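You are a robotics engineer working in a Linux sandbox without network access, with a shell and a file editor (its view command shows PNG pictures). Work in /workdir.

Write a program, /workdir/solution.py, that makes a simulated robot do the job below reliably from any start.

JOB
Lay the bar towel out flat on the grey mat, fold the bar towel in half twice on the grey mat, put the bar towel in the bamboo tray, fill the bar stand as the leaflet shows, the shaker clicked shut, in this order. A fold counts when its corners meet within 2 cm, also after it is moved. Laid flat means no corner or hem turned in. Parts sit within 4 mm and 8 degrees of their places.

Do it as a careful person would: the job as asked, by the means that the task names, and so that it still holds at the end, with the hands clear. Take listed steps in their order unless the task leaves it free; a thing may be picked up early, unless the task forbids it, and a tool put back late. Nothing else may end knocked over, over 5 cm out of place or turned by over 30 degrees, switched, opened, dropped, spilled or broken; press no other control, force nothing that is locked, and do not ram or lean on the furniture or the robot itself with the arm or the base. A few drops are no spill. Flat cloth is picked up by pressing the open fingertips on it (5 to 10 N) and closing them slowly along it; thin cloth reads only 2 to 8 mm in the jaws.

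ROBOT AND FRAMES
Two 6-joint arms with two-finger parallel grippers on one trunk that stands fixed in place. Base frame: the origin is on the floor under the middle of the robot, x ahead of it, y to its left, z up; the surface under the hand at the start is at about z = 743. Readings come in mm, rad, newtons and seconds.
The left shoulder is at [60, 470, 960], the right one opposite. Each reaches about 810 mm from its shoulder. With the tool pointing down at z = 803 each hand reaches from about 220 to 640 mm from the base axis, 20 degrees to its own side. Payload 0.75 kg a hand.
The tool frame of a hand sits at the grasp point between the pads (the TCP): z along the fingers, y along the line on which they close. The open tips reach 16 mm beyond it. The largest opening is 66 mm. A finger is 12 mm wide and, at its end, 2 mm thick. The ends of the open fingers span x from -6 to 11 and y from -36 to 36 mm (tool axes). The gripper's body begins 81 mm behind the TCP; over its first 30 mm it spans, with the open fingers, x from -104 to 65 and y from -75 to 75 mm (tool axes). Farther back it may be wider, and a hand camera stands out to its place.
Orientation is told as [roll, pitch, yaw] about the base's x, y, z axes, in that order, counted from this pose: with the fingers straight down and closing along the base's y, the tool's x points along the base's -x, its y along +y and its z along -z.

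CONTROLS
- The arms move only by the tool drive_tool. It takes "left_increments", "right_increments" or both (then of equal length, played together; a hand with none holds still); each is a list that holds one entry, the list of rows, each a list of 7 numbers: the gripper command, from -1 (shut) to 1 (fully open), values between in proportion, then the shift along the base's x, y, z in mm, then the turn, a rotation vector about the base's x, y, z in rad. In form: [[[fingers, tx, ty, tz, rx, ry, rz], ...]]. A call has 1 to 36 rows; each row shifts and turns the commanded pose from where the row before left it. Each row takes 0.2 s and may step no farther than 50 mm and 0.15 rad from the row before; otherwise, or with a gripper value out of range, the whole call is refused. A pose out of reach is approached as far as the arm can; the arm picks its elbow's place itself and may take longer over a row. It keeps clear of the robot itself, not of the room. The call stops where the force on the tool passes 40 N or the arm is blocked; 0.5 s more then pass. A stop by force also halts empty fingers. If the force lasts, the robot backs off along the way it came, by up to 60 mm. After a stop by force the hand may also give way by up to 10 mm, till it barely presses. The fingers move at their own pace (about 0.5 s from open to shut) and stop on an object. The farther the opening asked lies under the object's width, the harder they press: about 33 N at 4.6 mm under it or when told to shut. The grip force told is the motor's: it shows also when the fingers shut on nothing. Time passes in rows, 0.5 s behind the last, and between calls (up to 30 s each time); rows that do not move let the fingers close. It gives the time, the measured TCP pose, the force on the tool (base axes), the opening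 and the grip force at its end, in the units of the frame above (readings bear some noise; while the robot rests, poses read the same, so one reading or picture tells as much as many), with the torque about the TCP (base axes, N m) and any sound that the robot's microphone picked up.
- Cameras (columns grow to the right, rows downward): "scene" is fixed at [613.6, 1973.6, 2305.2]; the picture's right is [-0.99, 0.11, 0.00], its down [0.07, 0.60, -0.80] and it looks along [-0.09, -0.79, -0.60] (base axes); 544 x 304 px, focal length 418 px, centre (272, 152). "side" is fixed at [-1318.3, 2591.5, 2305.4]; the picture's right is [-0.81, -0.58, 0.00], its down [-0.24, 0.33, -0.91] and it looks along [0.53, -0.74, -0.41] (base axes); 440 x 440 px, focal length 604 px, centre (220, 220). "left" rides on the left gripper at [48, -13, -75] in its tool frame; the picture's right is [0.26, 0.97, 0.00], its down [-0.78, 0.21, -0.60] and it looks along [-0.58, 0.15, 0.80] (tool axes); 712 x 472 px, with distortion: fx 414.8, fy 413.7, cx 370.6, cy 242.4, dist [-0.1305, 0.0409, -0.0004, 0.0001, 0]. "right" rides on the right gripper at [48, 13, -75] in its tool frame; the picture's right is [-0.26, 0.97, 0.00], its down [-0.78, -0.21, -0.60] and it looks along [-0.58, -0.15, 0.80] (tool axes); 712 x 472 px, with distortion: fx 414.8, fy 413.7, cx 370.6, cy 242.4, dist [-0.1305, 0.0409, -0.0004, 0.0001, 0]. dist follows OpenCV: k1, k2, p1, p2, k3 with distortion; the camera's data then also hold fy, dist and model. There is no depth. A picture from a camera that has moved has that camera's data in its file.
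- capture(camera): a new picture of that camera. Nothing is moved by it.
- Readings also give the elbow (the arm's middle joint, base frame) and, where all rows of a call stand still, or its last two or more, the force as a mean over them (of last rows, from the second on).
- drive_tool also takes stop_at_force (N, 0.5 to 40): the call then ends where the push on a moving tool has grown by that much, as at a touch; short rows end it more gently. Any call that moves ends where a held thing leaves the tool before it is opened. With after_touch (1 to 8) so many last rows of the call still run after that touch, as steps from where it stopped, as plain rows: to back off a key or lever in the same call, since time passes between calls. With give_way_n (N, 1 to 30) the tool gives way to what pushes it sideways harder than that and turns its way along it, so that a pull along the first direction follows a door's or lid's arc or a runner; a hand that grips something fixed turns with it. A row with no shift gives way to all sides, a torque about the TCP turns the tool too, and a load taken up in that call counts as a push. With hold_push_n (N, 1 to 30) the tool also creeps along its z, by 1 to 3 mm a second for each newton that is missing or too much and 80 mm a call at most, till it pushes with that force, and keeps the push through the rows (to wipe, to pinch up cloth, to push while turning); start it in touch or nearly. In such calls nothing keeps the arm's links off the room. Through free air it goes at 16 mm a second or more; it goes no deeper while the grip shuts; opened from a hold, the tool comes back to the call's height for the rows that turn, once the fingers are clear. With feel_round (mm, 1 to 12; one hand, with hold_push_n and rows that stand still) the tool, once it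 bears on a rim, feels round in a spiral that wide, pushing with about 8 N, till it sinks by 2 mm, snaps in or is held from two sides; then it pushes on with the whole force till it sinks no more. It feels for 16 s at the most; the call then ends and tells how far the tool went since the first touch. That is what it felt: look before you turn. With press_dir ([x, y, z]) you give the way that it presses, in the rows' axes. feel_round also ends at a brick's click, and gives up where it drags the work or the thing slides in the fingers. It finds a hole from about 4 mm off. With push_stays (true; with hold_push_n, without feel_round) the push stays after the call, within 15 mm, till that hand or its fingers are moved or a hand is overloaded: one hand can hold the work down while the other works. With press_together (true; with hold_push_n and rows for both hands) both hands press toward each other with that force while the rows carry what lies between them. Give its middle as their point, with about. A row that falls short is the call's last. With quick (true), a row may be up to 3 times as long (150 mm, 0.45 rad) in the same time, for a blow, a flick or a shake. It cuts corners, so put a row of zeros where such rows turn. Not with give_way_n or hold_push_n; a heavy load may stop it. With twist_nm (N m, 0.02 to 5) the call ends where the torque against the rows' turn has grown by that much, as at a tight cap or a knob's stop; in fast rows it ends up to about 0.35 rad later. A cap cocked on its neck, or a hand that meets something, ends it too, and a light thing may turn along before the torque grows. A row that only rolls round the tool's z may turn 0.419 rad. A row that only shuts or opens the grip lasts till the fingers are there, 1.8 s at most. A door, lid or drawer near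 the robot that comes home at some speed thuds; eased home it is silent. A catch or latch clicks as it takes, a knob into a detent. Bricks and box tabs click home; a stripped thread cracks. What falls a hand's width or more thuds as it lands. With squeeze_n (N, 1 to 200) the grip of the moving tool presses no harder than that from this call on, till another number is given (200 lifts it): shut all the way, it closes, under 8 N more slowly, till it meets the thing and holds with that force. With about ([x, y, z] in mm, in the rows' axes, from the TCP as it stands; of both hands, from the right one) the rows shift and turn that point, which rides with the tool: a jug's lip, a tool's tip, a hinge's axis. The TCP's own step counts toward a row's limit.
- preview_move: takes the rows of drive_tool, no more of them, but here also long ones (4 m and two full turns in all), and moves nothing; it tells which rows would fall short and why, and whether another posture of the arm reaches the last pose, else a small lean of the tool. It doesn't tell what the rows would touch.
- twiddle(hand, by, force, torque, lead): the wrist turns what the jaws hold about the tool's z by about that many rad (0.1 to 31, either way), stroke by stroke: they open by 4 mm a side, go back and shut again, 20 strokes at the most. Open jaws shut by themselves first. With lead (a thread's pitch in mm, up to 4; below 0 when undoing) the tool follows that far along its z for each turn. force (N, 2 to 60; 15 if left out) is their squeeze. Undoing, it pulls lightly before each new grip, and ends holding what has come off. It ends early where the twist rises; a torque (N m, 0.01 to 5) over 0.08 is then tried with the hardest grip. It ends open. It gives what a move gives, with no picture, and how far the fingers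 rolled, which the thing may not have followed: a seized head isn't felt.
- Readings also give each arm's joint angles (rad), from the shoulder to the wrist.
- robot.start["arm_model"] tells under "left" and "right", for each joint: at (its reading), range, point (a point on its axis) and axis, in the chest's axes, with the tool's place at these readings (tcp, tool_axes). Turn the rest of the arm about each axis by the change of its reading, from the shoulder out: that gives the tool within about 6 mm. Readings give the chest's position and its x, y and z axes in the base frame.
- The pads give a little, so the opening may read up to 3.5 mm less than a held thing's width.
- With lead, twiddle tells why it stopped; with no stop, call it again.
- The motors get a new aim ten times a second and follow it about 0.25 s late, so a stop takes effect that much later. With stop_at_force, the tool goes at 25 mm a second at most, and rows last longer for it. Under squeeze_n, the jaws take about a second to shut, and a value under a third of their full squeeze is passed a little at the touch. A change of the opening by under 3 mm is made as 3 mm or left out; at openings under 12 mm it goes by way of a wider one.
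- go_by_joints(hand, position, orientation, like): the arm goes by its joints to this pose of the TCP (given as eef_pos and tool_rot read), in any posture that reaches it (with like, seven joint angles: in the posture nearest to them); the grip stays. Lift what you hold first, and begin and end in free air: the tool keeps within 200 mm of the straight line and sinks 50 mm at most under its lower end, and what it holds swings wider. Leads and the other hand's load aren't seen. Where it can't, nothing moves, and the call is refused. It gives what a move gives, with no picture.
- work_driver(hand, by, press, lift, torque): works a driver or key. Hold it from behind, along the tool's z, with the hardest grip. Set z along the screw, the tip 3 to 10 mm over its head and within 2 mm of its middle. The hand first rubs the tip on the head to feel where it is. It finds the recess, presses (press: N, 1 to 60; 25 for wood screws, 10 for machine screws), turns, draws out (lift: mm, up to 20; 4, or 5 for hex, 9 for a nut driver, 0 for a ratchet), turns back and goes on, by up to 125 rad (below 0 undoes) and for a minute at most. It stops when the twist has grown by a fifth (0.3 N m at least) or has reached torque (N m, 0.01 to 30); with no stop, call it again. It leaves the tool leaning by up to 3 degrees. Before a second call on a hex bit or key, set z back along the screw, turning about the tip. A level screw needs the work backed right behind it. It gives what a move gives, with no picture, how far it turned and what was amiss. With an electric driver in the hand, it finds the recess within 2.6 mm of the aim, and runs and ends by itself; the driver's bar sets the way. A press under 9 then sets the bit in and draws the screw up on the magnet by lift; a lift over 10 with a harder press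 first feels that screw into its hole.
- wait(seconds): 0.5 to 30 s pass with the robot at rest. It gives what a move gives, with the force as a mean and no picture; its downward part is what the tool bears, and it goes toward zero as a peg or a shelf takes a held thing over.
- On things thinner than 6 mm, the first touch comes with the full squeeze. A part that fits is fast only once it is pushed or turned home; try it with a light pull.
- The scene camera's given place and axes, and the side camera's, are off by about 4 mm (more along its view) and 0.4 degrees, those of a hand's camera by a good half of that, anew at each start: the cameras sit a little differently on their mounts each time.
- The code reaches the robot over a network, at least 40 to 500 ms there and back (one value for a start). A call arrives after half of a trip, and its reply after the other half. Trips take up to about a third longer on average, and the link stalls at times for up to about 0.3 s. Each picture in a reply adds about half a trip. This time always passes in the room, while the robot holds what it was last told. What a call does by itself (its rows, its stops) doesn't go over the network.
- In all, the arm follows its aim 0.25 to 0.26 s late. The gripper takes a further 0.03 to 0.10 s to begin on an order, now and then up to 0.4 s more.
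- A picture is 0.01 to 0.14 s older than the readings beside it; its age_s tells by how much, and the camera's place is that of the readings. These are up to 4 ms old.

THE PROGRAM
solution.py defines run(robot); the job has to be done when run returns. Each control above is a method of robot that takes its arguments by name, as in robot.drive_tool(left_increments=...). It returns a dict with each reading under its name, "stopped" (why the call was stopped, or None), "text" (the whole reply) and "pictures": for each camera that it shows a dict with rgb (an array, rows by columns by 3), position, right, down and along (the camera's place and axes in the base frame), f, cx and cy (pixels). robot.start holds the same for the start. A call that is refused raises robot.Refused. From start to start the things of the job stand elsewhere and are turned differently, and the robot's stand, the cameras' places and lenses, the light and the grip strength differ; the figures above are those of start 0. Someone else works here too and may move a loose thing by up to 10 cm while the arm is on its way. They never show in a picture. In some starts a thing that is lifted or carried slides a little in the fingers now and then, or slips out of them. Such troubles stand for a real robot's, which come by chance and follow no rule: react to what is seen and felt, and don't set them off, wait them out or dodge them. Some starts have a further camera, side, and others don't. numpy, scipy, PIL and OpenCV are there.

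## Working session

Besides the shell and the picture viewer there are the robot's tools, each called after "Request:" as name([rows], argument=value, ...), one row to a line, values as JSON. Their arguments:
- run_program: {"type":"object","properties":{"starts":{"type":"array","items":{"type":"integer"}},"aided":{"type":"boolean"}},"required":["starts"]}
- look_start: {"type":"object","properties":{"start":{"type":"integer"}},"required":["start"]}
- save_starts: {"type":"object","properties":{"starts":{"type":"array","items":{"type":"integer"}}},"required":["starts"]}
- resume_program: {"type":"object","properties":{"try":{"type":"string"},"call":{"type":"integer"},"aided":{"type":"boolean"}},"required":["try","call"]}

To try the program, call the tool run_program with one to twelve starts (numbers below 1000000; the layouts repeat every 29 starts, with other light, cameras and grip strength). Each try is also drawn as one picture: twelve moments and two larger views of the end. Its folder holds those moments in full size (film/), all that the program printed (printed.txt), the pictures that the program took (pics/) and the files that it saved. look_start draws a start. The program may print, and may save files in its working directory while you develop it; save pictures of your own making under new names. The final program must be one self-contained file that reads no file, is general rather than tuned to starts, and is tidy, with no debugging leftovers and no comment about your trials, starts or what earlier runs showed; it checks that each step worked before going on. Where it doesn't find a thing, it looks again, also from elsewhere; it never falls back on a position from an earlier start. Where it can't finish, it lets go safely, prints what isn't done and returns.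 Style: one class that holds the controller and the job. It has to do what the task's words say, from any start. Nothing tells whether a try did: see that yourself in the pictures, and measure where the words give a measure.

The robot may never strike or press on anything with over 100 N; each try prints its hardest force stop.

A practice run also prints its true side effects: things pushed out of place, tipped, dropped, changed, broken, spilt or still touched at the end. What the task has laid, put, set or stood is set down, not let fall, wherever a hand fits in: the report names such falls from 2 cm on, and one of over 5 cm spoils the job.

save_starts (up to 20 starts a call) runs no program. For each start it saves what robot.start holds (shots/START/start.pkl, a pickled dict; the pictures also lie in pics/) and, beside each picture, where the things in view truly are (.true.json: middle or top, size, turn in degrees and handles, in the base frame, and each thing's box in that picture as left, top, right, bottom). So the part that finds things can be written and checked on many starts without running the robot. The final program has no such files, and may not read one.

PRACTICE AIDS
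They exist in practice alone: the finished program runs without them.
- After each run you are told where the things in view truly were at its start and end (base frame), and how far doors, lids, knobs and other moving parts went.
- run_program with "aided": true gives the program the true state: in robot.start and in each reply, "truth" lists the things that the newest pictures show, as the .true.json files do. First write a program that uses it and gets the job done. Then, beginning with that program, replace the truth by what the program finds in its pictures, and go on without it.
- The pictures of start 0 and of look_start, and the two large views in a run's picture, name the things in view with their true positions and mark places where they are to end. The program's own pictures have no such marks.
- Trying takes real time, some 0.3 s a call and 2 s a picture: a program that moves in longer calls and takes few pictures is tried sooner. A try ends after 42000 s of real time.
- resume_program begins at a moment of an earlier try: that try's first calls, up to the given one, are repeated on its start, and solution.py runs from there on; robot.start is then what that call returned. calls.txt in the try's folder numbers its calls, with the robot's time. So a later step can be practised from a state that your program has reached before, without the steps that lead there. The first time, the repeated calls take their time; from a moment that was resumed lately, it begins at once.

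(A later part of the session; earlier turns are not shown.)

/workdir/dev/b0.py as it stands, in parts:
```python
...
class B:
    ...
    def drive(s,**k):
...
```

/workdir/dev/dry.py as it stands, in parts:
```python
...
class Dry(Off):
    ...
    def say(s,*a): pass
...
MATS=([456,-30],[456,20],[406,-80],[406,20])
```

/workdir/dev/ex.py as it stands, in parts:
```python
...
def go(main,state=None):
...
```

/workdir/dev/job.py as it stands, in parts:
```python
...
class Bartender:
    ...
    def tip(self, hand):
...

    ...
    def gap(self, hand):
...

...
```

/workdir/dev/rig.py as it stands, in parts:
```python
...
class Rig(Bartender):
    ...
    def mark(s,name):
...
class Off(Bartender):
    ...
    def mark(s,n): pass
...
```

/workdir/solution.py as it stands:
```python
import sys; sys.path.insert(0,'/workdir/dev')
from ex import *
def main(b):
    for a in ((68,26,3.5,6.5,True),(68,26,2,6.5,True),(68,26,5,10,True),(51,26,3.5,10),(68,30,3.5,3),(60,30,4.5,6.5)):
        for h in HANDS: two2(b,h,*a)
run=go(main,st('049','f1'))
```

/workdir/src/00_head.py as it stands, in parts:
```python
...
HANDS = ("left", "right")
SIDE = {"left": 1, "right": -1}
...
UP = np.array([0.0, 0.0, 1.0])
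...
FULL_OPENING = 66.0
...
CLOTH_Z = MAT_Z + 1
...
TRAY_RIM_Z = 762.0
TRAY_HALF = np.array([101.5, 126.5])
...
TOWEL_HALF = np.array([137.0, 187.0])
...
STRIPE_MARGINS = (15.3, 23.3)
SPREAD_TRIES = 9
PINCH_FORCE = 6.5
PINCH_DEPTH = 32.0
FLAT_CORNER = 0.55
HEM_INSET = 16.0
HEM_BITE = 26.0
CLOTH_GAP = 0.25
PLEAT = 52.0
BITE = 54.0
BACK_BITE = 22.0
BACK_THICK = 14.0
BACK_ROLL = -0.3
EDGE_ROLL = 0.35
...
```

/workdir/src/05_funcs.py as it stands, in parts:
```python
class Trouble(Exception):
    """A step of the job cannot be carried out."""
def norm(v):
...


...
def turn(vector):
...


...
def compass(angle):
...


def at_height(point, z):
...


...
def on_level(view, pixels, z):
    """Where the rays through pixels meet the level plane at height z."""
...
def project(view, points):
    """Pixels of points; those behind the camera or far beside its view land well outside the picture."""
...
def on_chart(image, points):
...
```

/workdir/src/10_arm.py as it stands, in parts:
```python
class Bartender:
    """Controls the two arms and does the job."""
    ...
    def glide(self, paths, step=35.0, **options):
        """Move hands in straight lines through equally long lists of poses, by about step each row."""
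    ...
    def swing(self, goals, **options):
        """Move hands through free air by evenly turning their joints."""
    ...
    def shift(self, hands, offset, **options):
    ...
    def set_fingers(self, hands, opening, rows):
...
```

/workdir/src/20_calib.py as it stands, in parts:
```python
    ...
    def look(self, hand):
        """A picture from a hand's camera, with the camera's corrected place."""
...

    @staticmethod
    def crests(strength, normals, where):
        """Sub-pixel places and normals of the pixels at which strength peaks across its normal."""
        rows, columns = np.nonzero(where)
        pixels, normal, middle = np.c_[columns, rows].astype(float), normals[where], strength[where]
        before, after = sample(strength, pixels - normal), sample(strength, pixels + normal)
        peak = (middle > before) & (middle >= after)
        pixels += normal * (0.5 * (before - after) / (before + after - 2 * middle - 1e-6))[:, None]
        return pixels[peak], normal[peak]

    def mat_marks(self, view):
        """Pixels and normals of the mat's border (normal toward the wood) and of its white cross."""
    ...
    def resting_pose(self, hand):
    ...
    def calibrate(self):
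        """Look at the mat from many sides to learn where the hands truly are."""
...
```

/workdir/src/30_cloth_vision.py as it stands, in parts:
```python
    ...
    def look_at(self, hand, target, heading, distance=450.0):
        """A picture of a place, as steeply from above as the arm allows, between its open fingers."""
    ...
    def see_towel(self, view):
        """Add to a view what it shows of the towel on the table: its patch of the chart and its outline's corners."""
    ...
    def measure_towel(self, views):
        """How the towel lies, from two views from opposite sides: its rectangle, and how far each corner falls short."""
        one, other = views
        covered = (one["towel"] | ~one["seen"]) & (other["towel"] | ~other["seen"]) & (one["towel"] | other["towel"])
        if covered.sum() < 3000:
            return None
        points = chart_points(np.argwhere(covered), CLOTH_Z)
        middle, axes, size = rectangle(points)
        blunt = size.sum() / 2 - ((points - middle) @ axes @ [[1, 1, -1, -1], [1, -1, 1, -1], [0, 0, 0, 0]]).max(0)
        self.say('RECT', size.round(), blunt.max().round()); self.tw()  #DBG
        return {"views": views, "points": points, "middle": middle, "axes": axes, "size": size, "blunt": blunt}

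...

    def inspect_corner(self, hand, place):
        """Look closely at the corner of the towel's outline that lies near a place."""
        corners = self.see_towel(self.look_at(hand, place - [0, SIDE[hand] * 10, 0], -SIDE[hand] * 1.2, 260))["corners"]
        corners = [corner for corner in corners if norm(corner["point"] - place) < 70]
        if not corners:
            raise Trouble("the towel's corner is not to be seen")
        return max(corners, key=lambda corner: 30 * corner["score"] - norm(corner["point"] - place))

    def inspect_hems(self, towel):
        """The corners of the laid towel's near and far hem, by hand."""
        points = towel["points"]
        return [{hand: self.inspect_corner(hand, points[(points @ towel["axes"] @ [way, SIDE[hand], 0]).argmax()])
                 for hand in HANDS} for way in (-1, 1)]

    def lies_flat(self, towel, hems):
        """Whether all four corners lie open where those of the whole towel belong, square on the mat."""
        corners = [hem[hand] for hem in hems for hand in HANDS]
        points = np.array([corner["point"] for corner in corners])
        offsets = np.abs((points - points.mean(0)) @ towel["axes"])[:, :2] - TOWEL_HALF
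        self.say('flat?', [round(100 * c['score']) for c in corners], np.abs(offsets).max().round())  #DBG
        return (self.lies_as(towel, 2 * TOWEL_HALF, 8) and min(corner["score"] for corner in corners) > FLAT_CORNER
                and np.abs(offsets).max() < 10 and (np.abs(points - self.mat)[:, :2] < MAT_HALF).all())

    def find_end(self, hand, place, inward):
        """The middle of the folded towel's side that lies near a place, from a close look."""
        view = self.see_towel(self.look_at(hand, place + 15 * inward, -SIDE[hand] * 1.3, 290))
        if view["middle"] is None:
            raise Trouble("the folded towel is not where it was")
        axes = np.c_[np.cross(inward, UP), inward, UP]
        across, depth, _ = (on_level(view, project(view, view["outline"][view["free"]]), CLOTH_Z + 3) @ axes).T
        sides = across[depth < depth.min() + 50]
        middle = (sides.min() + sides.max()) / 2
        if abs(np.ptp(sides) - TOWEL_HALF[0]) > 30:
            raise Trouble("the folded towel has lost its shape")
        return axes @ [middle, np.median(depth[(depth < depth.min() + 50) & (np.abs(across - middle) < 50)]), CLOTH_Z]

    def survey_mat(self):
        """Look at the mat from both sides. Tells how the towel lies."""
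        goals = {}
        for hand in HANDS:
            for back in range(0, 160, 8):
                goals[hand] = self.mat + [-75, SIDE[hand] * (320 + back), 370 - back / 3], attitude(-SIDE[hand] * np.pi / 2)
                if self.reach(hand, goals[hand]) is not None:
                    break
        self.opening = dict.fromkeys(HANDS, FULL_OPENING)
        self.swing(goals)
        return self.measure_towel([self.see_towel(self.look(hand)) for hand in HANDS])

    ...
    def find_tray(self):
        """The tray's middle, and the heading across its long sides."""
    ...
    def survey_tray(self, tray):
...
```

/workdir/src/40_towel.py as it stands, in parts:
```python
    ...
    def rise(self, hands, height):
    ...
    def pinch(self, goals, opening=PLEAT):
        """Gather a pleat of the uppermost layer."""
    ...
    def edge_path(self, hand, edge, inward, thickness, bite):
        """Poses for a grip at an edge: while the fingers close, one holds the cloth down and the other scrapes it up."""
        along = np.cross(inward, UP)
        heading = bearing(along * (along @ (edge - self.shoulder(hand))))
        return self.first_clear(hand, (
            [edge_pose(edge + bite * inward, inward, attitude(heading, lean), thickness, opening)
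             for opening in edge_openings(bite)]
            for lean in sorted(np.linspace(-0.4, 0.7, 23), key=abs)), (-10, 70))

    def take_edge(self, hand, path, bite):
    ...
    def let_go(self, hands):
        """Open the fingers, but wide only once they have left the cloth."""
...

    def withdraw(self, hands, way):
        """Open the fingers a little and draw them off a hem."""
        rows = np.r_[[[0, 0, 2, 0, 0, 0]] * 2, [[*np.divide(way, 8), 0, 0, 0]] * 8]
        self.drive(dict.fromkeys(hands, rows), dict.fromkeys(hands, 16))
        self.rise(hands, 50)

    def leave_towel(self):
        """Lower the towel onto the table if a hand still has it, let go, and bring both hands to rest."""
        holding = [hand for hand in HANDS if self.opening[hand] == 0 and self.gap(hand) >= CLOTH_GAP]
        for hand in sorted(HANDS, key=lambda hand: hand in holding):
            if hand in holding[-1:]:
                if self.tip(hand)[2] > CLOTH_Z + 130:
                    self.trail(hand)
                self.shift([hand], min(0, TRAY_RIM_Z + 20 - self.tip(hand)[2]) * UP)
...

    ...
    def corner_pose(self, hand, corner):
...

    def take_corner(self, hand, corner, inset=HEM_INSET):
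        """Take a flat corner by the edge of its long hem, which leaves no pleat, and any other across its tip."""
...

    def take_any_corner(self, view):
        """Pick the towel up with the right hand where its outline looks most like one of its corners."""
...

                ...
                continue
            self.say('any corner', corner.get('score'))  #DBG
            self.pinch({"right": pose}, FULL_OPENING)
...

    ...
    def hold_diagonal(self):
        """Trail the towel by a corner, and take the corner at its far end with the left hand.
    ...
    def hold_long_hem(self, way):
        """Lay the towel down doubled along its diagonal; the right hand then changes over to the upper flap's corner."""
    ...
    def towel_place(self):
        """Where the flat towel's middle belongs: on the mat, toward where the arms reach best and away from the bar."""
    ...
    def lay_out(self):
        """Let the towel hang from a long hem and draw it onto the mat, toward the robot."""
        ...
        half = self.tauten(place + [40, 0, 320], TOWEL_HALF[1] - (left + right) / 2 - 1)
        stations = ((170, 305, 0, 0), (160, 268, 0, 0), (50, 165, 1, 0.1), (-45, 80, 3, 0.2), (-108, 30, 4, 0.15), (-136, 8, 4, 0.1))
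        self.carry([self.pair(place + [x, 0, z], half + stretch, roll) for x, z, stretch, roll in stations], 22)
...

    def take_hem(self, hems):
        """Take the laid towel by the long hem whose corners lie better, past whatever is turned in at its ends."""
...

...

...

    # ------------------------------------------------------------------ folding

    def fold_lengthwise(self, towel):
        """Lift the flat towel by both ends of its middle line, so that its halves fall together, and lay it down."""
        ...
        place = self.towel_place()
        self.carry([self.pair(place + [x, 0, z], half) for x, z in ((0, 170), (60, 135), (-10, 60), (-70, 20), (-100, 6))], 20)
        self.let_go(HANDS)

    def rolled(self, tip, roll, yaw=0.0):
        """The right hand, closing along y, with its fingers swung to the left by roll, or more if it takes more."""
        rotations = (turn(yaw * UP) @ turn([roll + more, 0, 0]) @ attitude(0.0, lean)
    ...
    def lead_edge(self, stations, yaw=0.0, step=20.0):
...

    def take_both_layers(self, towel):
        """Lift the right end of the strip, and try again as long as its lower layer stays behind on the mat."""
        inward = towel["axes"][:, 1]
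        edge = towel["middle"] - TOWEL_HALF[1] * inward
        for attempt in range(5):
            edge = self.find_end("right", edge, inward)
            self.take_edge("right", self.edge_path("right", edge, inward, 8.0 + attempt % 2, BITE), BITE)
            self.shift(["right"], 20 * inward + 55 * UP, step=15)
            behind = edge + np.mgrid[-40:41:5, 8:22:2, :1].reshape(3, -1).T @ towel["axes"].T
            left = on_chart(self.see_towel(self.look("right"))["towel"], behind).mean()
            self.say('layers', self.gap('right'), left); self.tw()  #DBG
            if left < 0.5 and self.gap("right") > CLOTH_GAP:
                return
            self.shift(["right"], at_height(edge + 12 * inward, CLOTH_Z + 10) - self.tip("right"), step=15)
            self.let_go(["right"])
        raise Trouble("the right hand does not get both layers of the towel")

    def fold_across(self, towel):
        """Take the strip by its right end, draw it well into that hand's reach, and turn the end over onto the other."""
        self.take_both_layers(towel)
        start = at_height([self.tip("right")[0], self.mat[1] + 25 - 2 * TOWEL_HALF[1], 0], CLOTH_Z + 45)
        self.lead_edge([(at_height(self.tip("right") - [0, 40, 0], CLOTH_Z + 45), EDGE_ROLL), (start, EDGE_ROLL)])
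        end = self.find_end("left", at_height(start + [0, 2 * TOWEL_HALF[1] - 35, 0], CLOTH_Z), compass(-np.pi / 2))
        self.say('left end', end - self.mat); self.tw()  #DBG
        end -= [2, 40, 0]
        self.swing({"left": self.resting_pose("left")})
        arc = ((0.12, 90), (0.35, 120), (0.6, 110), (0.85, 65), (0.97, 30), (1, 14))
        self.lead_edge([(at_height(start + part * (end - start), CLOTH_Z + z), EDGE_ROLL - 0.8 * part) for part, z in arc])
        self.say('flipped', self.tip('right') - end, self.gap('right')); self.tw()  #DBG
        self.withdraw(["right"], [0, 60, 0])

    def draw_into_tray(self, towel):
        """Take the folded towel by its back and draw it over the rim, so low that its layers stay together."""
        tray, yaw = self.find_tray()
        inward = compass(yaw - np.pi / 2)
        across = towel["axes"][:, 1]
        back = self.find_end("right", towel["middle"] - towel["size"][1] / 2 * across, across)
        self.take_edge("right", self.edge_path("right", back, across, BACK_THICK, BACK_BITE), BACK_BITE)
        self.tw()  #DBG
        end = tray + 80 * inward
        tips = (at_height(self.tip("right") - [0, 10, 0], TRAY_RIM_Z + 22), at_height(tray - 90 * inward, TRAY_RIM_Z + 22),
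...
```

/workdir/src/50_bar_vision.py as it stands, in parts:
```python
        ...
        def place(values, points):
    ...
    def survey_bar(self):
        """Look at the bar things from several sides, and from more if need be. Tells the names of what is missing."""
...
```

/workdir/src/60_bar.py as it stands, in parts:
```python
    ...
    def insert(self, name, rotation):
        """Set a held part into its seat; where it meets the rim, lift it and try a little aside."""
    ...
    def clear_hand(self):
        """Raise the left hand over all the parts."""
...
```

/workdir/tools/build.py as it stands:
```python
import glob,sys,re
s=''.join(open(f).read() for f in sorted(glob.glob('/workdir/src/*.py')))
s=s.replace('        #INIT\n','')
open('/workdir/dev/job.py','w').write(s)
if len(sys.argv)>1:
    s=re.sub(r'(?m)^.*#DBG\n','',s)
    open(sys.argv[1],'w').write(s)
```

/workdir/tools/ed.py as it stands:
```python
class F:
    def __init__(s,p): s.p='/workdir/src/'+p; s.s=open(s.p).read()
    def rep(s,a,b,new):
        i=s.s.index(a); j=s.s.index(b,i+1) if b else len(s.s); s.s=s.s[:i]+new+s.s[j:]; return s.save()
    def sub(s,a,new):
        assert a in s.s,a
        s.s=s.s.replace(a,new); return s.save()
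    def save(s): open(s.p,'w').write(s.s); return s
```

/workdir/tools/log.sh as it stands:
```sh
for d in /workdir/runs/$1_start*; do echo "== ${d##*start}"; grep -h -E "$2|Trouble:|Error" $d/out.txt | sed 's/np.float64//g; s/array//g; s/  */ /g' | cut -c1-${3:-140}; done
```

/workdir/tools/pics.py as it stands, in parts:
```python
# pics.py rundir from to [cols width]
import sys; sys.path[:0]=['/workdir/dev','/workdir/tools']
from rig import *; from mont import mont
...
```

View /workdir/view/a.jpg

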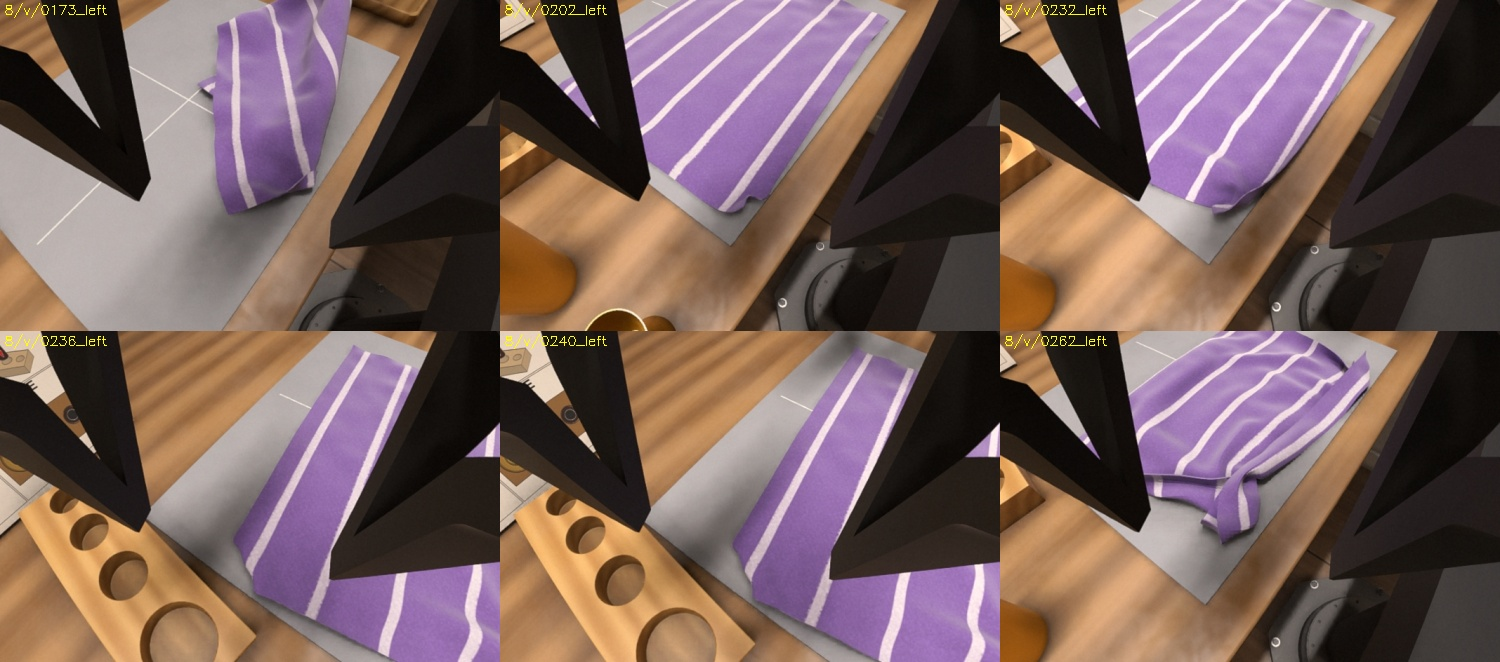

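```bash
cd /workdir && cat > /tmp/e.py <<'EOF'
import sys; sys.path.insert(0,'/workdir/tools')
from ed import F
v=F('30_cloth_vision.py')
v.rep('    def find_end','    def survey_mat','''    def find_edge(self, hand, corner, along, inward, inset):
        """The point on a straight side of the towel at some distance from a corner of its outline, from a close look."""
        view = self.see_towel(self.look_at(hand, corner + inset / 2 * along, -SIDE[hand] * 1.25, 280))
        if view["middle"] is not None:
            points = on_level(view, project(view, view["outline"][view["free"]]), CLOTH_Z + 1) - corner
            run, depth = (points[norm(points) < 150] @ np.c_[along, inward]).T
            end = run[depth < 70].min(initial=np.inf)
            side = depth[(np.abs(run - end - max(inset, 24)) < 12) & (depth < 70)]
            if len(side) > 5:
                return corner + (end + inset) * along + np.median(side) * inward
        raise Trouble("the towel's edge is not where it should be")

''')
v.sub('''        return {"views": views, "points": points, "middle"''','''        return {"points": points, "middle"''')
v.rep('    def inspect_corner','    def lies_flat','''    def inspect_corner(self, hand, place):
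        """Look closely at the corner of the towel's outline that lies near a place."""
        corners = self.see_towel(self.look_at(hand, place - [0, SIDE[hand] * 10, 0], -SIDE[hand] * 1.2, 260))["corners"]
        return max((corner for corner in corners if norm(corner["point"] - place) < 70),
                   key=lambda corner: 30 * corner["score"] - norm(corner["point"] - place),
                   default={"point": place, "score": -1.0})

    def inspect_hems(self, towel):
        """The corners of the laid towel's near (-1) and far (1) hem, by hand."""
        points = towel["points"]
        return {way: {hand: self.inspect_corner(hand, points[(points @ towel["axes"] @ [way, SIDE[hand], 0]).argmax()])
                      for hand in HANDS} for way in (-1, 1)}

''')
v.sub('for hem in hems for hand','for hem in hems.values() for hand')
f=F('40_towel.py')
f.rep('    def take_corner','    def take_any_corner','''    def take_corner(self, hand, corner):
        """Take a flat corner by the edge of its long hem, which leaves no pleat, and any other across its tip."""
        for attempt in range(4):
            corner, path = corner | self.inspect_corner(hand, corner["point"]), None
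            self.say('take', hand, round(corner['score'], 2))  #DBG
            if corner["score"] > FLAT_CORNER - 0.1 and attempt < 3:
                with suppress(Trouble):
                    path = self.edge_path(hand, corner["point"] + HEM_INSET * corner["long"], corner["short"], 2.0, HEM_BITE)
            if path:
                self.take_edge(hand, path, HEM_BITE)
            else:
                self.pinch({hand: self.corner_pose(hand, corner)}, FULL_OPENING)
            self.inset[hand] = HEM_INSET if path else 1.4 * PINCH_DEPTH
            if self.gap(hand) > CLOTH_GAP:
                return
            self.let_go([hand])
        raise Trouble(f"the {hand} hand does not get hold of the towel")

    def take_side(self, hand, towel, corner, axis, inset, thickness, bite):
        """Take the lying towel by a side that runs along one of its axes, at some distance from a corner (two signs).

        Tells where that side was taken.
        """
        sides = -towel["axes"].T[:2] * np.array(corner)[:, None]
        for _ in range(3):
            edge = self.find_edge(hand, towel["middle"] - towel["size"] / 2 @ sides, sides[axis], sides[1 - axis], inset)
            self.take_edge(hand, self.edge_path(hand, edge, sides[1 - axis], thickness, bite), bite)
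            if self.gap(hand) > CLOTH_GAP:
                return edge
            self.let_go([hand])
        raise Trouble(f"the {hand} hand does not get hold of the towel")

''')
f.sub('''((170, 305, 0, 0), (160, 268, 0, 0), (50, 165, 1, 0.1), (-45, 80, 3, 0.2),''','''((195, 305, 0, 0), (185, 265, 0, 0), (60, 160, 1, 0.1), (-45, 76, 3, 0.2),''')
f.rep('    def take_hem','    # ------------------------------------------------------------------ folding','''    def take_hem(self, towel, hems):
        """Take the laid towel by the long hem whose corners lie better, past whatever is turned in at its ends."""
        def merit(way):
            lack = max(2 * TOWEL_HALF[1] - norm(hems[way]["left"]["point"] - hems[way]["right"]["point"]), 10)
            return sum(np.clip(corner["score"], 0.2, 0.72) for corner in hems[way].values()) - lack / 100

        way = max((1, -1), key=merit)
        for hand in HANDS:
            self.inset[hand] = HEM_INSET + (36 if hems[way][hand]["score"] < FLAT_CORNER - 0.1 else 0)
            self.say('hem', way, hand, self.inset[hand])  #DBG
            self.take_side(hand, towel, (way, SIDE[hand]), 1, self.inset[hand], 2.0, HEM_BITE)

    def spread_towel(self):
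        """Lay the towel out flat on the mat, however it lies now. Tells how it lies then."""
        lays = 0
        for _ in range(SPREAD_TRIES):
            try:
                towel = self.survey_mat()
                hems = self.inspect_hems(towel) if towel and len(towel["points"]) > 2.4 * TOWEL_HALF.prod() else None
                if hems and self.lies_flat(towel, hems):
                    self.mark('flat')  #DBG
                    return towel
                lays = lays + 1 if hems and lays < 5 else 0
                if lays:
                    self.take_hem(towel, hems)
                else:
                    self.hold_long_hem(self.hold_diagonal())
                self.lay_out()
                self.mark('laid')  #DBG
            except Trouble as trouble:
                self.say('Trouble:', trouble)  #DBG
                lays += 2
                self.leave_towel()
        raise Trouble("the towel does not lie flat")

''')
f.sub('''(-70, 20), (-100, 6))], 20)
        self.let_go(HANDS)
''','''(-70, 20), (-100, 6))], 20)
        self.let_go(HANDS)
        self.mark('f1')  #DBG
        return self.check_fold(self.survey_mat(), [TOWEL_HALF[0] - 2, 2 * TOWEL_HALF[1]])
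''')
f.rep('    def take_both_layers',None,'''    def take_both_layers(self, towel):
        """Lift the right end of the strip, and try again as long as its lower layer stays behind on the mat."""
        inward = towel["axes"][:, 1]
        for thickness in (3.2, 2.2, 4.2, 3.2):
            edge = self.take_side("right", towel, (-1, -1), 0, STRIP_MIDDLE, thickness, STRIP_BITE)
            self.shift(["right"], 10 * inward + 55 * UP, step=15)
            behind = edge + np.mgrid[-40:41:5, 6:18:2, :1].reshape(3, -1).T @ towel["axes"].T
            left = on_chart(self.see_towel(self.look("right"))["towel"], behind).mean()
            self.say('layers', self.gap('right'), left); self.tw()  #DBG
            if left < 0.5 and self.gap("right") > CLOTH_GAP:
                return
            self.shift(["right"], at_height(edge + 12 * inward, CLOTH_Z + 10) - self.tip("right"), step=15)
            self.let_go(["right"])
        raise Trouble("the right hand does not get both layers of the towel")

    def fold_across(self, towel):
        """Take the strip by its right end, draw it well into that hand's reach, and turn the end over onto the other."""
        self.swing({"left": self.resting_pose("left")})
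        self.take_both_layers(towel)
        start = at_height([self.tip("right")[0], self.mat[1] + 15 - 2 * TOWEL_HALF[1], 0], CLOTH_Z + 45)
        self.lead_edge([(at_height(self.tip("right") - [0, 40, 0], CLOTH_Z + 45), EDGE_ROLL), (start, EDGE_ROLL)])
        corner = at_height(start + [-STRIP_MIDDLE, 2 * TOWEL_HALF[1] - 30, 0], CLOTH_Z)
        end = self.find_edge("left", corner, compass(0.0), compass(-np.pi / 2), STRIP_MIDDLE) - [0, STRIP_BITE, 0]
        self.say('left end', end - self.mat); self.tw()  #DBG
        self.swing({"left": self.resting_pose("left")})
        arc = ((0.12, 90), (0.35, 120), (0.6, 110), (0.85, 65), (0.97, 30), (1, 16))
        self.lead_edge([(at_height(start + part * (end - start), CLOTH_Z + z), EDGE_ROLL - 0.8 * part) for part, z in arc])
        self.say('flipped', self.tip('right') - end, self.gap('right')); self.tw()  #DBG
        self.withdraw(["right"], [0, 45, 20])
        self.mark('f2')  #DBG
        return self.check_fold(self.survey_mat(), TOWEL_HALF - [2, 3])

    def draw_into_tray(self, towel):
        """Take the folded towel by its back and draw it over the rim, so low that its layers stay together."""
        self.swing({"left": self.resting_pose("left")})
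        tray, yaw = self.find_tray()
        inward = compass(yaw - np.pi / 2)
        self.take_side("right", towel, (-1, -1), 0, STRIP_MIDDLE, BACK_THICK, BACK_BITE)
        self.tw()  #DBG
        end = tray + 80 * inward
        tips = (at_height(self.tip("right") - [0, 10, 0], TRAY_RIM_Z + 22), at_height(tray - 90 * inward, TRAY_RIM_Z + 22),
                end - 20 * inward + 23 * UP, end + 6 * UP)
        self.lead_edge([(tip, BACK_ROLL) for tip in tips], yaw, 15)
        self.drive({"right": np.tile([0, -3, 1, 0, 0, 0], (4, 1))}, {"right": [12, 20, 28, 36]})
        self.rise(["right"], 60)
        self.mark('tray')  #DBG
        tray, yaw = self.find_tray()
        towel = self.check_fold(self.survey_tray(tray), TOWEL_HALF - [2, 3])
        if (np.abs((towel["points"] - tray) @ turn(yaw * UP))[:, :2] > TRAY_HALF + 4).any():
            raise Trouble("the towel lies on the tray's rim")

    def put_towel_away(self):
        """Spread the towel, fold it twice and put it in the tray; if a step fails, begin anew."""
        for _ in range(TOWEL_TRIES):
            try:
                return self.draw_into_tray(self.fold_across(self.fold_lengthwise(self.spread_towel())))
            except Trouble as trouble:
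                self.say('Trouble (towel):', trouble)  #DBG
                reason = trouble
                self.leave_towel()
        raise reason
''')
v.rep('    @staticmethod\n    def lies_as','    def inspect_corner','''    @staticmethod
    def lies_as(towel, size, within):
        return towel is not None and (np.abs(towel["size"] - size) < within).all() and towel["blunt"].max() < 11

    def check_fold(self, towel, size):
        """Pass on a folded towel whose outline leaves no room for corners that lie apart."""
        if not self.lies_as(towel, size, 10):
            raise Trouble("the corners of the folded towel do not meet")
        return towel

''')
h=F('00_head.py').sub('BITE = 54.0\n','STRIP_BITE = 28.0\nSTRIP_MIDDLE = 68.0\n').sub('SPREAD_TRIES = 9\n','SPREAD_TRIES = 9\nTOWEL_TRIES = 4\n').sub('PINCH_FORCE = 6.5','PINCH_FORCE = 5.5')
open('/workdir/src/90_main.py','w').write('''
    # ------------------------------------------------------------------ the job

    def clear_hands(self):
        self.set_fingers(HANDS, FULL_OPENING, 3)
        self.clear_hand()
        self.swing({hand: self.resting_pose(hand) for hand in HANDS})

    def work(self):
        undone = {"the towel is not folded and in the tray": self.put_towel_away,
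                  "the bar stand is not filled": self.fill_stand}
        try:
            self.calibrate()
            self.survey_bar()
            for message, step in list(undone.items()):
                step()
                del undone[message]
        except (Trouble, self.robot.Refused) as trouble:
            print(f"Not done: {', and '.join(undone)}, because {trouble}.")
        self.clear_hands()


def run(robot):
    Bartender(robot).work()
''')
EOF
python3 /tmp/e.py && python3 tools/build.py && cat src/20_calib.py
```

```text
    # ------------------------------------------------------------------ cameras and calibration

    def look(self, hand):
        """A picture from a hand's camera, with the camera's corrected place."""
        view = dict(self.robot.capture(camera=hand)["pictures"][hand])
        view.update(hand=hand, joints=self.joints(hand), gap=self.gap(hand))
        view["torque"] = self.weight_torque(hand, view["joints"])
        return self.place_view(view)

    def place_view(self, view, error=None):
        position, rotation = view["tool"] = self.true_pose(view["hand"], view["joints"], error, view["torque"])
        eye, axes = self.mount[view["hand"]]
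        view.update(eye=position + rotation @ eye, axes=rotation @ axes)
        return view

    def viewing_pose(self, hand, target, rotation, distance, row=-0.15):
        """The pose in which a camera has the target before it; row shifts the target down the picture."""
        eye, axes = self.mount[hand]
        return target - rotation @ (eye + axes @ unit([0.0, row, 1.0]) * distance), rotation

    @staticmethod
    def crests(strength, normals, where):
        """Sub-pixel places and normals of the pixels at which strength peaks across its normal."""
        rows, columns = np.nonzero(where)
        pixels, normal, middle = np.c_[columns, rows].astype(float), normals[where], strength[where]
        before, after = sample(strength, pixels - normal), sample(strength, pixels + normal)
        peak = (middle > before) & (middle >= after)
        pixels += normal * (0.5 * (before - after) / (before + after - 2 * middle - 1e-6))[:, None]
        return pixels[peak], normal[peak]

    def mat_marks(self, view):
        """Pixels and normals of the mat's border (normal toward the wood) and of its white cross."""
        image = cv2.GaussianBlur(view["rgb"].astype(np.float32), (0, 0), 1.2)
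        light = image.mean(2)
        orange = image[..., 0] - image[..., 2]
        warmth = orange / (3 * light + 15)
        grey = ((warmth < 0.075) & (light > 90) & (image[..., 1] > 0.93 * light)).astype(np.float32)

        slope = np.dstack([cv2.Sobel(orange, -1, 1, 0), cv2.Sobel(orange, -1, 0, 1)]) / 8
        border, out = self.crests(norm(slope), unit(slope), norm(slope) > 5)
        keep = ((sample(grey, border - 4 * out) > 0.9) & (sample(grey, border - 9 * out) > 0.9)
                & (sample(warmth, border + 4 * out) > 0.1) & (sample(light, border + 4 * out) > 65))
        border, out = border[keep], out[keep]

        xx, yy, xy = (cv2.Sobel(light, -1, *order) / 4 for order in ((2, 0), (0, 2), (1, 1)))
        ridge = np.hypot((xx - yy) / 2, xy) - (xx + yy) / 2
        cross, over = self.crests(ridge, compass(0.5 * np.arctan2(-2 * xy, yy - xx))[..., :2], (ridge > 1) & (grey > 0))
        keep = np.ones(len(cross), bool)
        for step in (7, 11):
            beside = np.array([cross - step * over, cross + step * over])
            shade = sample(light, beside)
            keep &= (sample(light, cross) > shade.max(0) + 5) & (np.ptp(shade, axis=0) < 10)
            keep &= sample(grey, beside).min(0) > 0.9
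        pixels, normals = np.r_[border, cross[keep]], np.r_[out, over[keep]]
        inside = np.flatnonzero(in_picture(view, pixels, 7))[::5]
        return pixels[inside], normals[inside], inside < len(border)

    def mat_lines(self, view):
        """For each mark: its ray, the mat axis across its line, the line's offset, and its place on the table."""
        if "marks" not in view:
            view["marks"] = self.mat_marks(view)
        pixels, normals, is_border = view["marks"]
        places = on_level(view, pixels, MAT_Z)
        along = unit(on_level(view, pixels + normals[:, ::-1] * [-1, 1], MAT_Z) - places)
        across = np.cross(UP, along) @ turn(self.mat_yaw * UP)
        axis = np.abs(across).argmax(1)
        facing = across[np.arange(len(axis)), axis]
        keep = (np.abs(facing) > 0.95) & (rays(view, pixels)[:, 2] < -0.2)
        offset = is_border * np.sign(facing) * MAT_HALF[axis]
        return lens_rays(view, pixels)[keep], axis[keep], offset[keep], places[keep]

    def find_mat(self, views):
        """A rough middle of the mat: the place that most marks agree on."""
        _, axis, offset, places = map(np.concatenate, zip(*map(self.mat_lines, views)))
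        middle = []
        for i, span in enumerate(((300, 560), (-200, 200))):
            votes = (places[:, i] - offset)[axis == i]
            choices = np.arange(*span, 5.0)
            support = np.exp(-((votes - choices[:, None]) / 25) ** 2).sum(1)
            if support.max() < 30:
                return None
            middle.append(choices[support.argmax()])
        return at_height(middle, MAT_Z)

    def fit_mount(self, hand, views):
        """Find how a camera sits on its hand from the outline of the open fingers."""
        bright = np.percentile([view["rgb"].max(2) for view in views], 70, axis=0).astype(np.float32)
        self.finger_shadow[hand] = grow(bright < 0.6 * np.percentile(bright, 80), 3)
        bright = cv2.GaussianBlur(bright, (0, 0), 1)
        half = views[0]["gap"] / 2
        edges = np.concatenate([(FINGER_EDGES + [0, half, 0]) * [1, side, 1] for side in (-1, 1)])
        cores = np.repeat([[3, -half, 8], [3, half, 8]], len(FINGER_EDGES), axis=0)
        points = np.linspace(edges[:, 0], edges[:, 1], 12, axis=1)
        eye, axes = self.mount[hand]

        def camera(change):
            return dict(views[0], eye=eye + 3.0 * change[:3], axes=turn(0.004 * change[3:]) @ axes)

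        change = np.zeros(6)
        for width, scale in ((40, 10.0), (20, 3.0), (5, 1.0)):
            pixels = project(camera(change), points)
            out = unit(pixels[:, -1] - pixels[:, 0])[:, ::-1] * [-1, 1]
            out *= np.sign(((pixels[:, 0] - project(camera(change), cores)) * out).sum(1))[:, None]
            steps = np.arange(-width, width, 0.25)
            profile = sample(bright, pixels[:, :, None] + steps[:, None] * out[:, None, None])
            found = pixels + steps[(profile[..., 6:] - profile[..., :-6]).argmax(2) + 3][..., None] * out[:, None]
            change = least_squares(lambda c: np.r_[soften(
                ((project(camera(c), points) - found) * out[:, None]).sum(2).ravel(), scale), c], change).x
        self.mount[hand] = camera(change)["eye"], camera(change)["axes"]

    def fit_arms(self, views):
        """Find the arms' errors and the mat's place from pictures of the mat. Tells the share of marks that fit."""
        size = len(ARM_ERROR)

        def adopt(values):
            self.error = {hand: values[i * size:(i + 1) * size] * ARM_ERROR for i, hand in enumerate(HANDS)}
            self.mat, self.mat_yaw = at_height(values[-3:-1] * 100, MAT_Z), values[-1] * 0.05
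            for view in views:
                self.place_view(view)

        def misses(values):
            adopt(values)
            frame, result = turn(self.mat_yaw * UP), []
            for view, (ray, axis, offset) in zip(views, marks):
                eye, ray = (view["eye"] - self.mat) @ frame, ray @ view["axes"].T @ frame
                aside = offset - eye[axis]
                result.append(view["f"] * (ray[np.arange(len(axis)), axis] * eye[2] + ray[:, 2] * aside)
                              / np.hypot(aside, eye[2]))
            return np.concatenate(result)

        values = np.r_[self.error["left"] / ARM_ERROR, self.error["right"] / ARM_ERROR, self.mat[:2] / 100,
                       self.mat_yaw / 0.05]
        for gate, scale in ((70, 15.0), (20, 3.0), (6, 1.5)):
            marks = []
            for view in views:
                ray, axis, offset, places = self.mat_lines(view)
                local = ((places - self.mat) @ turn(self.mat_yaw * UP))[:, :2]
                near = (np.abs(local[np.arange(len(axis)), axis] - offset) < gate) & (np.abs(local) < MAT_HALF + gate).all(1)
                marks.append((ray[near], axis[near], offset[near]))
            values = least_squares(lambda v: np.r_[0.15 * soften(misses(v), scale), v[:-3], v[-1]], values,
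                                   max_nfev=12).x
        fits = np.abs(misses(values)) < 2
        return fits.sum() / max(len(fits), 50 * len(views))

    def resting_pose(self, hand):
        return np.array([330.0, SIDE[hand] * 330.0, 1010.0]), attitude(-SIDE[hand] * 0.7, 0.1)

    def calibrate(self):
        """Look at the mat from many sides to learn where the hands truly are."""
        for y, lean in ((170, -0.1), (260, 0.2), (130, -0.3)):
            self.swing({hand: (np.array([340.0, SIDE[hand] * y, 1010.0]), attitude(-SIDE[hand] * 0.9, lean))
                        for hand in HANDS})
            self.mat = self.find_mat([self.look(hand) for hand in HANDS])
            if self.mat is not None:
                break
        else:
            raise Trouble("the grey mat is not to be seen")
        # Hand places from the mat's middle (ahead, outward, up), the view's heading beside it, and the lean.
        stations = ((-140, 250, 200, 0.0, 0.0), (-130, 430, 220, 0.0, 0.1), (0, 400, 200, 0.1, 0.0),
                    (110, 400, 220, 0.0, 0.0), (100, 270, 200, -0.2, 0.0), (0, 270, 290, 0.2, -0.2),
                    (20, 130, 200, -0.6, 0.0), (-40, 150, 190, 0.0, 0.5), (-120, 100, 260, 0.4, -0.1),
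                    (-150, 20, 170, 0.3, 0.1), (-60, 50, 90, 0.0, 0.3), (-110, 150, 260, -0.2, 0.4))
        views = []
        for rise in (0, 30):
            for hand in HANDS:
                self.swing({OTHER[hand]: self.resting_pose(OTHER[hand])})
                for x, y, z, aside, lean in stations:
                    position = self.mat + [x, SIDE[hand] * y, z + rise]
                    heading = bearing(self.mat - position) + SIDE[hand] * aside
                    poses = [(position, attitude(heading, lean + more)) for more in (0, 0.2, 0.4)]
                    poses = [pose for pose in poses if self.reach(hand, pose) is not None]
                    if poses:
                        self.swing({hand: poses[0]})
                        views.append(self.look(hand))
                self.fit_mount(hand, [view for view in views if view["hand"] == hand])
            if self.fit_arms(views) > 0.7:
                return
        raise Trouble("the arms could not be calibrated on the mat")
```

```bash
cd /workdir && cat > dev/bench.py <<'EOF'
import sys; sys.path.insert(0,'/workdir/dev')
from ex import *
def main(b):
    b.calibrate(); b.say(b.survey_bar()); b.mark('cal')
    for cycle in range(2):
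        b.put_towel_away(); b.say('DONE'); b.leave_towel()
run=go(main)
EOF
cp dev/bench.py solution.py; cat > tools/ev.py <<'EOF'
# ev.py RUN [starts]: one line of events per start
import sys,re,glob,numpy as np
ds=[f'/workdir/runs/{sys.argv[1]}_start{s}' for s in sys.argv[2:]] or sorted(glob.glob(f'/workdir/runs/{sys.argv[1]}_start*'),key=lambda d:int(d.split('start')[1]))
def gaps(C,k):
    D=np.linalg.norm(C[:,None]-C[None],axis=2)
    return round(max(D[0,1],D[2,3])) if k==1 else round(D.max())
for d in ds:
    o=[]; last=''; rect=None
    for l in open(d+'/out.txt'):
        m=re.match(r'\[(\d+)\] +(.*)',l)
        if not m:
            if re.search('Error|Trouble|Refused',l): o.append('EXC:'+l.strip()[:80])
            continue
        n,t=m.groups(); t=re.sub(r'np\.float\d+','',t)
        if t.startswith('MARK'):
            last=t.split()[1]
            if last in('flat','end'): o.append(f'{last.upper()}@{n}')
        elif t.startswith('RECT'): rect='x'.join(re.findall(r'(\d+)\.(?!\d)',t)[:2])
        elif t.startswith('TRUE'):
            C=np.array(eval(t[5:t.index(']]')+2]),float)
            if rect and last in('f1','f2','tray'): o.append(f"{last}@{n}({rect} d{gaps(C,1 if last=='f1' else 2)})")
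            elif rect and last=='laid': o.append(f"lay@{n}({rect} z{int(C[:,2].max())})")
            if rect: last=''
            rect=None
        elif t.startswith('any corner'): o.append('A')
        elif t.startswith('end len'): o.append('t')
        elif t.startswith('flap'): o.append('W')
        elif t.startswith('hem') and 'left' in t: o.append('near' if '-1' in t else 'far')
        elif t.startswith('flat?'):
            s=eval(t[6:t.index(']')+1])
            if min(s)<=55: o.append(str(s).replace(' ',''))
        elif t.startswith('pinch'):
            if min(map(float,re.findall(r'-?\d+\.\d',t)))<0.25: o.append('miss')
        elif t.startswith('layers'):
            a=t.split(); o.append(f'L{a[1]}'+('!' if float(a[2])>=.5 else ''))
        elif t.startswith('Trouble'): o.append(f'!{n}:'+t.split(':',1)[1].replace(' the ',' ').strip()[:42]+'|')
        elif t.startswith('DONE'): o.append('OK\n  ')
    print(d.split('start')[1]+':',' '.join(o))
EOF
cat dev/dry.py | head -40
```

```text
from rig import *
class Dry(Off):
    def __init__(s,f='/workdir/runs/018_start0',mat=None):
        super().__init__(f); s.inset={}; s.stand=None; s.parts={}; s.now=dict(s.now,stopped=None); s.dice=np.random.default_rng(0)
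        if mat: s.mat=at_height(mat,743)
        s.q={h:s.reach(h,s.resting_pose(h)) for h in HANDS}; s.rows=0
    def joints(s,h): return s.q[h]
    def gap(s,h): return max(3,s.opening[h])
    def force(s,h): return np.zeros(3)
    def say(s,*a): pass
    def follow(s,tracks,**o):
        for h,t in tracks.items():
            d=np.abs(np.diff(np.r_[[s.q[h]],t],axis=0)).max()
            if d>0.45: print('jump',h,round(d,2),s.pose(h)[0])
            s.q[h]=t[-1]
        s.rows+=len(t)
    def drive(s,steps,openings=None,**o):
        for h,t in steps.items():
            p,R=s.pose(h); q=s.reach(h,(p+t[:,:3].sum(0),R),s.q[h])
            if q is None: print('edge',h,p+t[:,:3].sum(0))
            else: s.q[h]=q
            if openings and h in openings: s.opening[h]=np.broadcast_to(openings[h],len(t))[-1]
MATS=([456,-30],[456,20],[406,-80],[406,20])
```

```bash
cd /workdir && cat > tools/dryall.py <<'EOF'
import sys; sys.path.insert(0,'/workdir/dev')
from dry import *
class D(Dry):
    def look(s,h): return {}
    def see_towel(s,v): return {'towel':np.zeros(CHART_SIZE)}
    def mark(s,n): pass
    def find_edge(s,hand,corner,along,inward,inset):
        s.look_at(hand,corner+inset/2*along,-SIDE[hand]*1.25,280); return corner+inset*along
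    def survey_mat(s):
        try: super().survey_mat()
        except KeyError: pass
    def check_fold(s,t,size): return {'points':s.T[0][None]}
    def survey_tray(s,tray):
        for h in (-1.5,1.5): s.look_at('right',tray,h,330)
    def find_tray(s): return s.T
for m in MATS:
  for tr in ([-47,-380,0.1],[-82,-431,-0.1]):
    b=D(mat=m); b.T=(at_height(b.mat[:2]+tr[:2],TRAY_Z),tr[2]); P=b.towel_place()
    T=lambda mid,size: dict(middle=at_height(mid,CLOTH_Z),axes=np.eye(3),size=np.array(size,float))
    steps=[]
    for way in (1,-1):
      for ins in (16,52):
        def f(way=way,ins=ins):
            b.survey_mat()
            for h in HANDS: b.inset[h]=ins; b.take_side(h,T(P,[274,374]),(way,SIDE[h]),1,ins,2.,26)
            b.lay_out()
        steps.append(f)
    steps+=[lambda:b.fold_lengthwise(T(P,[274,374])),lambda:b.fold_across(T(P-[35,0,0],[135,374])),lambda:b.draw_into_tray(T([P[0]-35,b.mat[1]-110],[135,184]))]
    for i,f in enumerate(steps):
        try: f()
        except Trouble as e: print(m,i,e)
print('ok')
EOF
python3 tools/dryall.py 2>&1 | sort | uniq -c | head -30
```

```text
      2 [456, -30] 1 the left hand cannot get at the towel
      2 edge right [379.8  26.8 799.4]
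      2 edge right [403.8  26.  799.6]
      2 edge right [403.8 -21.  798.5]
      1 ok
```

```bash
cd /workdir && cat > /tmp/e.py <<'EOF'
import sys; sys.path.insert(0,'/workdir/tools')
from ed import F
f=F('40_towel.py')
f.rep('    def withdraw','    def leave_towel','')
f.sub('''        self.withdraw(["right"], [0, 45, 20])
''','''        self.set_fingers(["right"], 18, 2)
        self.glide({"right": [self.rolled(end + [0, y, z], EDGE_ROLL - 0.8) for y, z in ((15, 24), (35, 45), (35, 90))]}, 12)
''')
f.sub('''        stations = ((195, 305, 0, 0), (185, 265, 0, 0), (60, 160, 1, 0.1), (-45, 76, 3, 0.2),''','''        far = min(195, 615 - place[0])
        stations = ((far, 305, 0, 0), (far - 10, 265, 0, 0), (55, 160, 1, 0.1), (-45, 77, 3, 0.2),''')
EOF
python3 /tmp/e.py && python3 tools/build.py && python3 tools/dryall.py 2>&1 | sort | uniq -c | head -30
```

```text
      2 [456, -30] 1 the left hand cannot get at the towel
      1 ok
```

```bash
cd /workdir && sed -i 's/except Trouble as e: print(m,i,e)/except Trouble as e: print(m,i,e,[(x.name,x.lineno) for x in traceback.extract_tb(e.__traceback__)][2:])/' tools/dryall.py && python3 tools/dryall.py 2>&1 | sort | uniq -c | head; grep -n "def tauten" -A3 dev/job.py | head
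```

```text
      2 [456, -30] 1 the left hand cannot get at the towel [('take_side', 1085), ('edge_path', 1011), ('first_clear', 952)]
      1 ok
1028:    def tauten(self, middle, half):
1029-        """Lift the towel to a place and part the hands, but not against taut cloth. Tells half of their distance."""
1030-        self.carry([self.pair(middle, min(self.span() / 2, half) - 12)])
1031-        stopped = self.glide({hand: [pose] for hand, pose in self.pair(middle, half).items()}, stop_at_force=18)
```

```bash
cd /workdir && sed -i 's/for lean in sorted(np.linspace(-0.4, 0.7, 23), key=abs))/for lean in sorted(np.linspace(-0.4, 0.8, 25), key=abs))/' src/40_towel.py && python3 tools/build.py && python3 tools/dryall.py 2>&1 | sort | uniq -c | head -5
```

```text
      2 [456, -30] 1 the left hand cannot get at the towel [('take_side', 1085), ('edge_path', 1011), ('first_clear', 952)]
      1 ok
```

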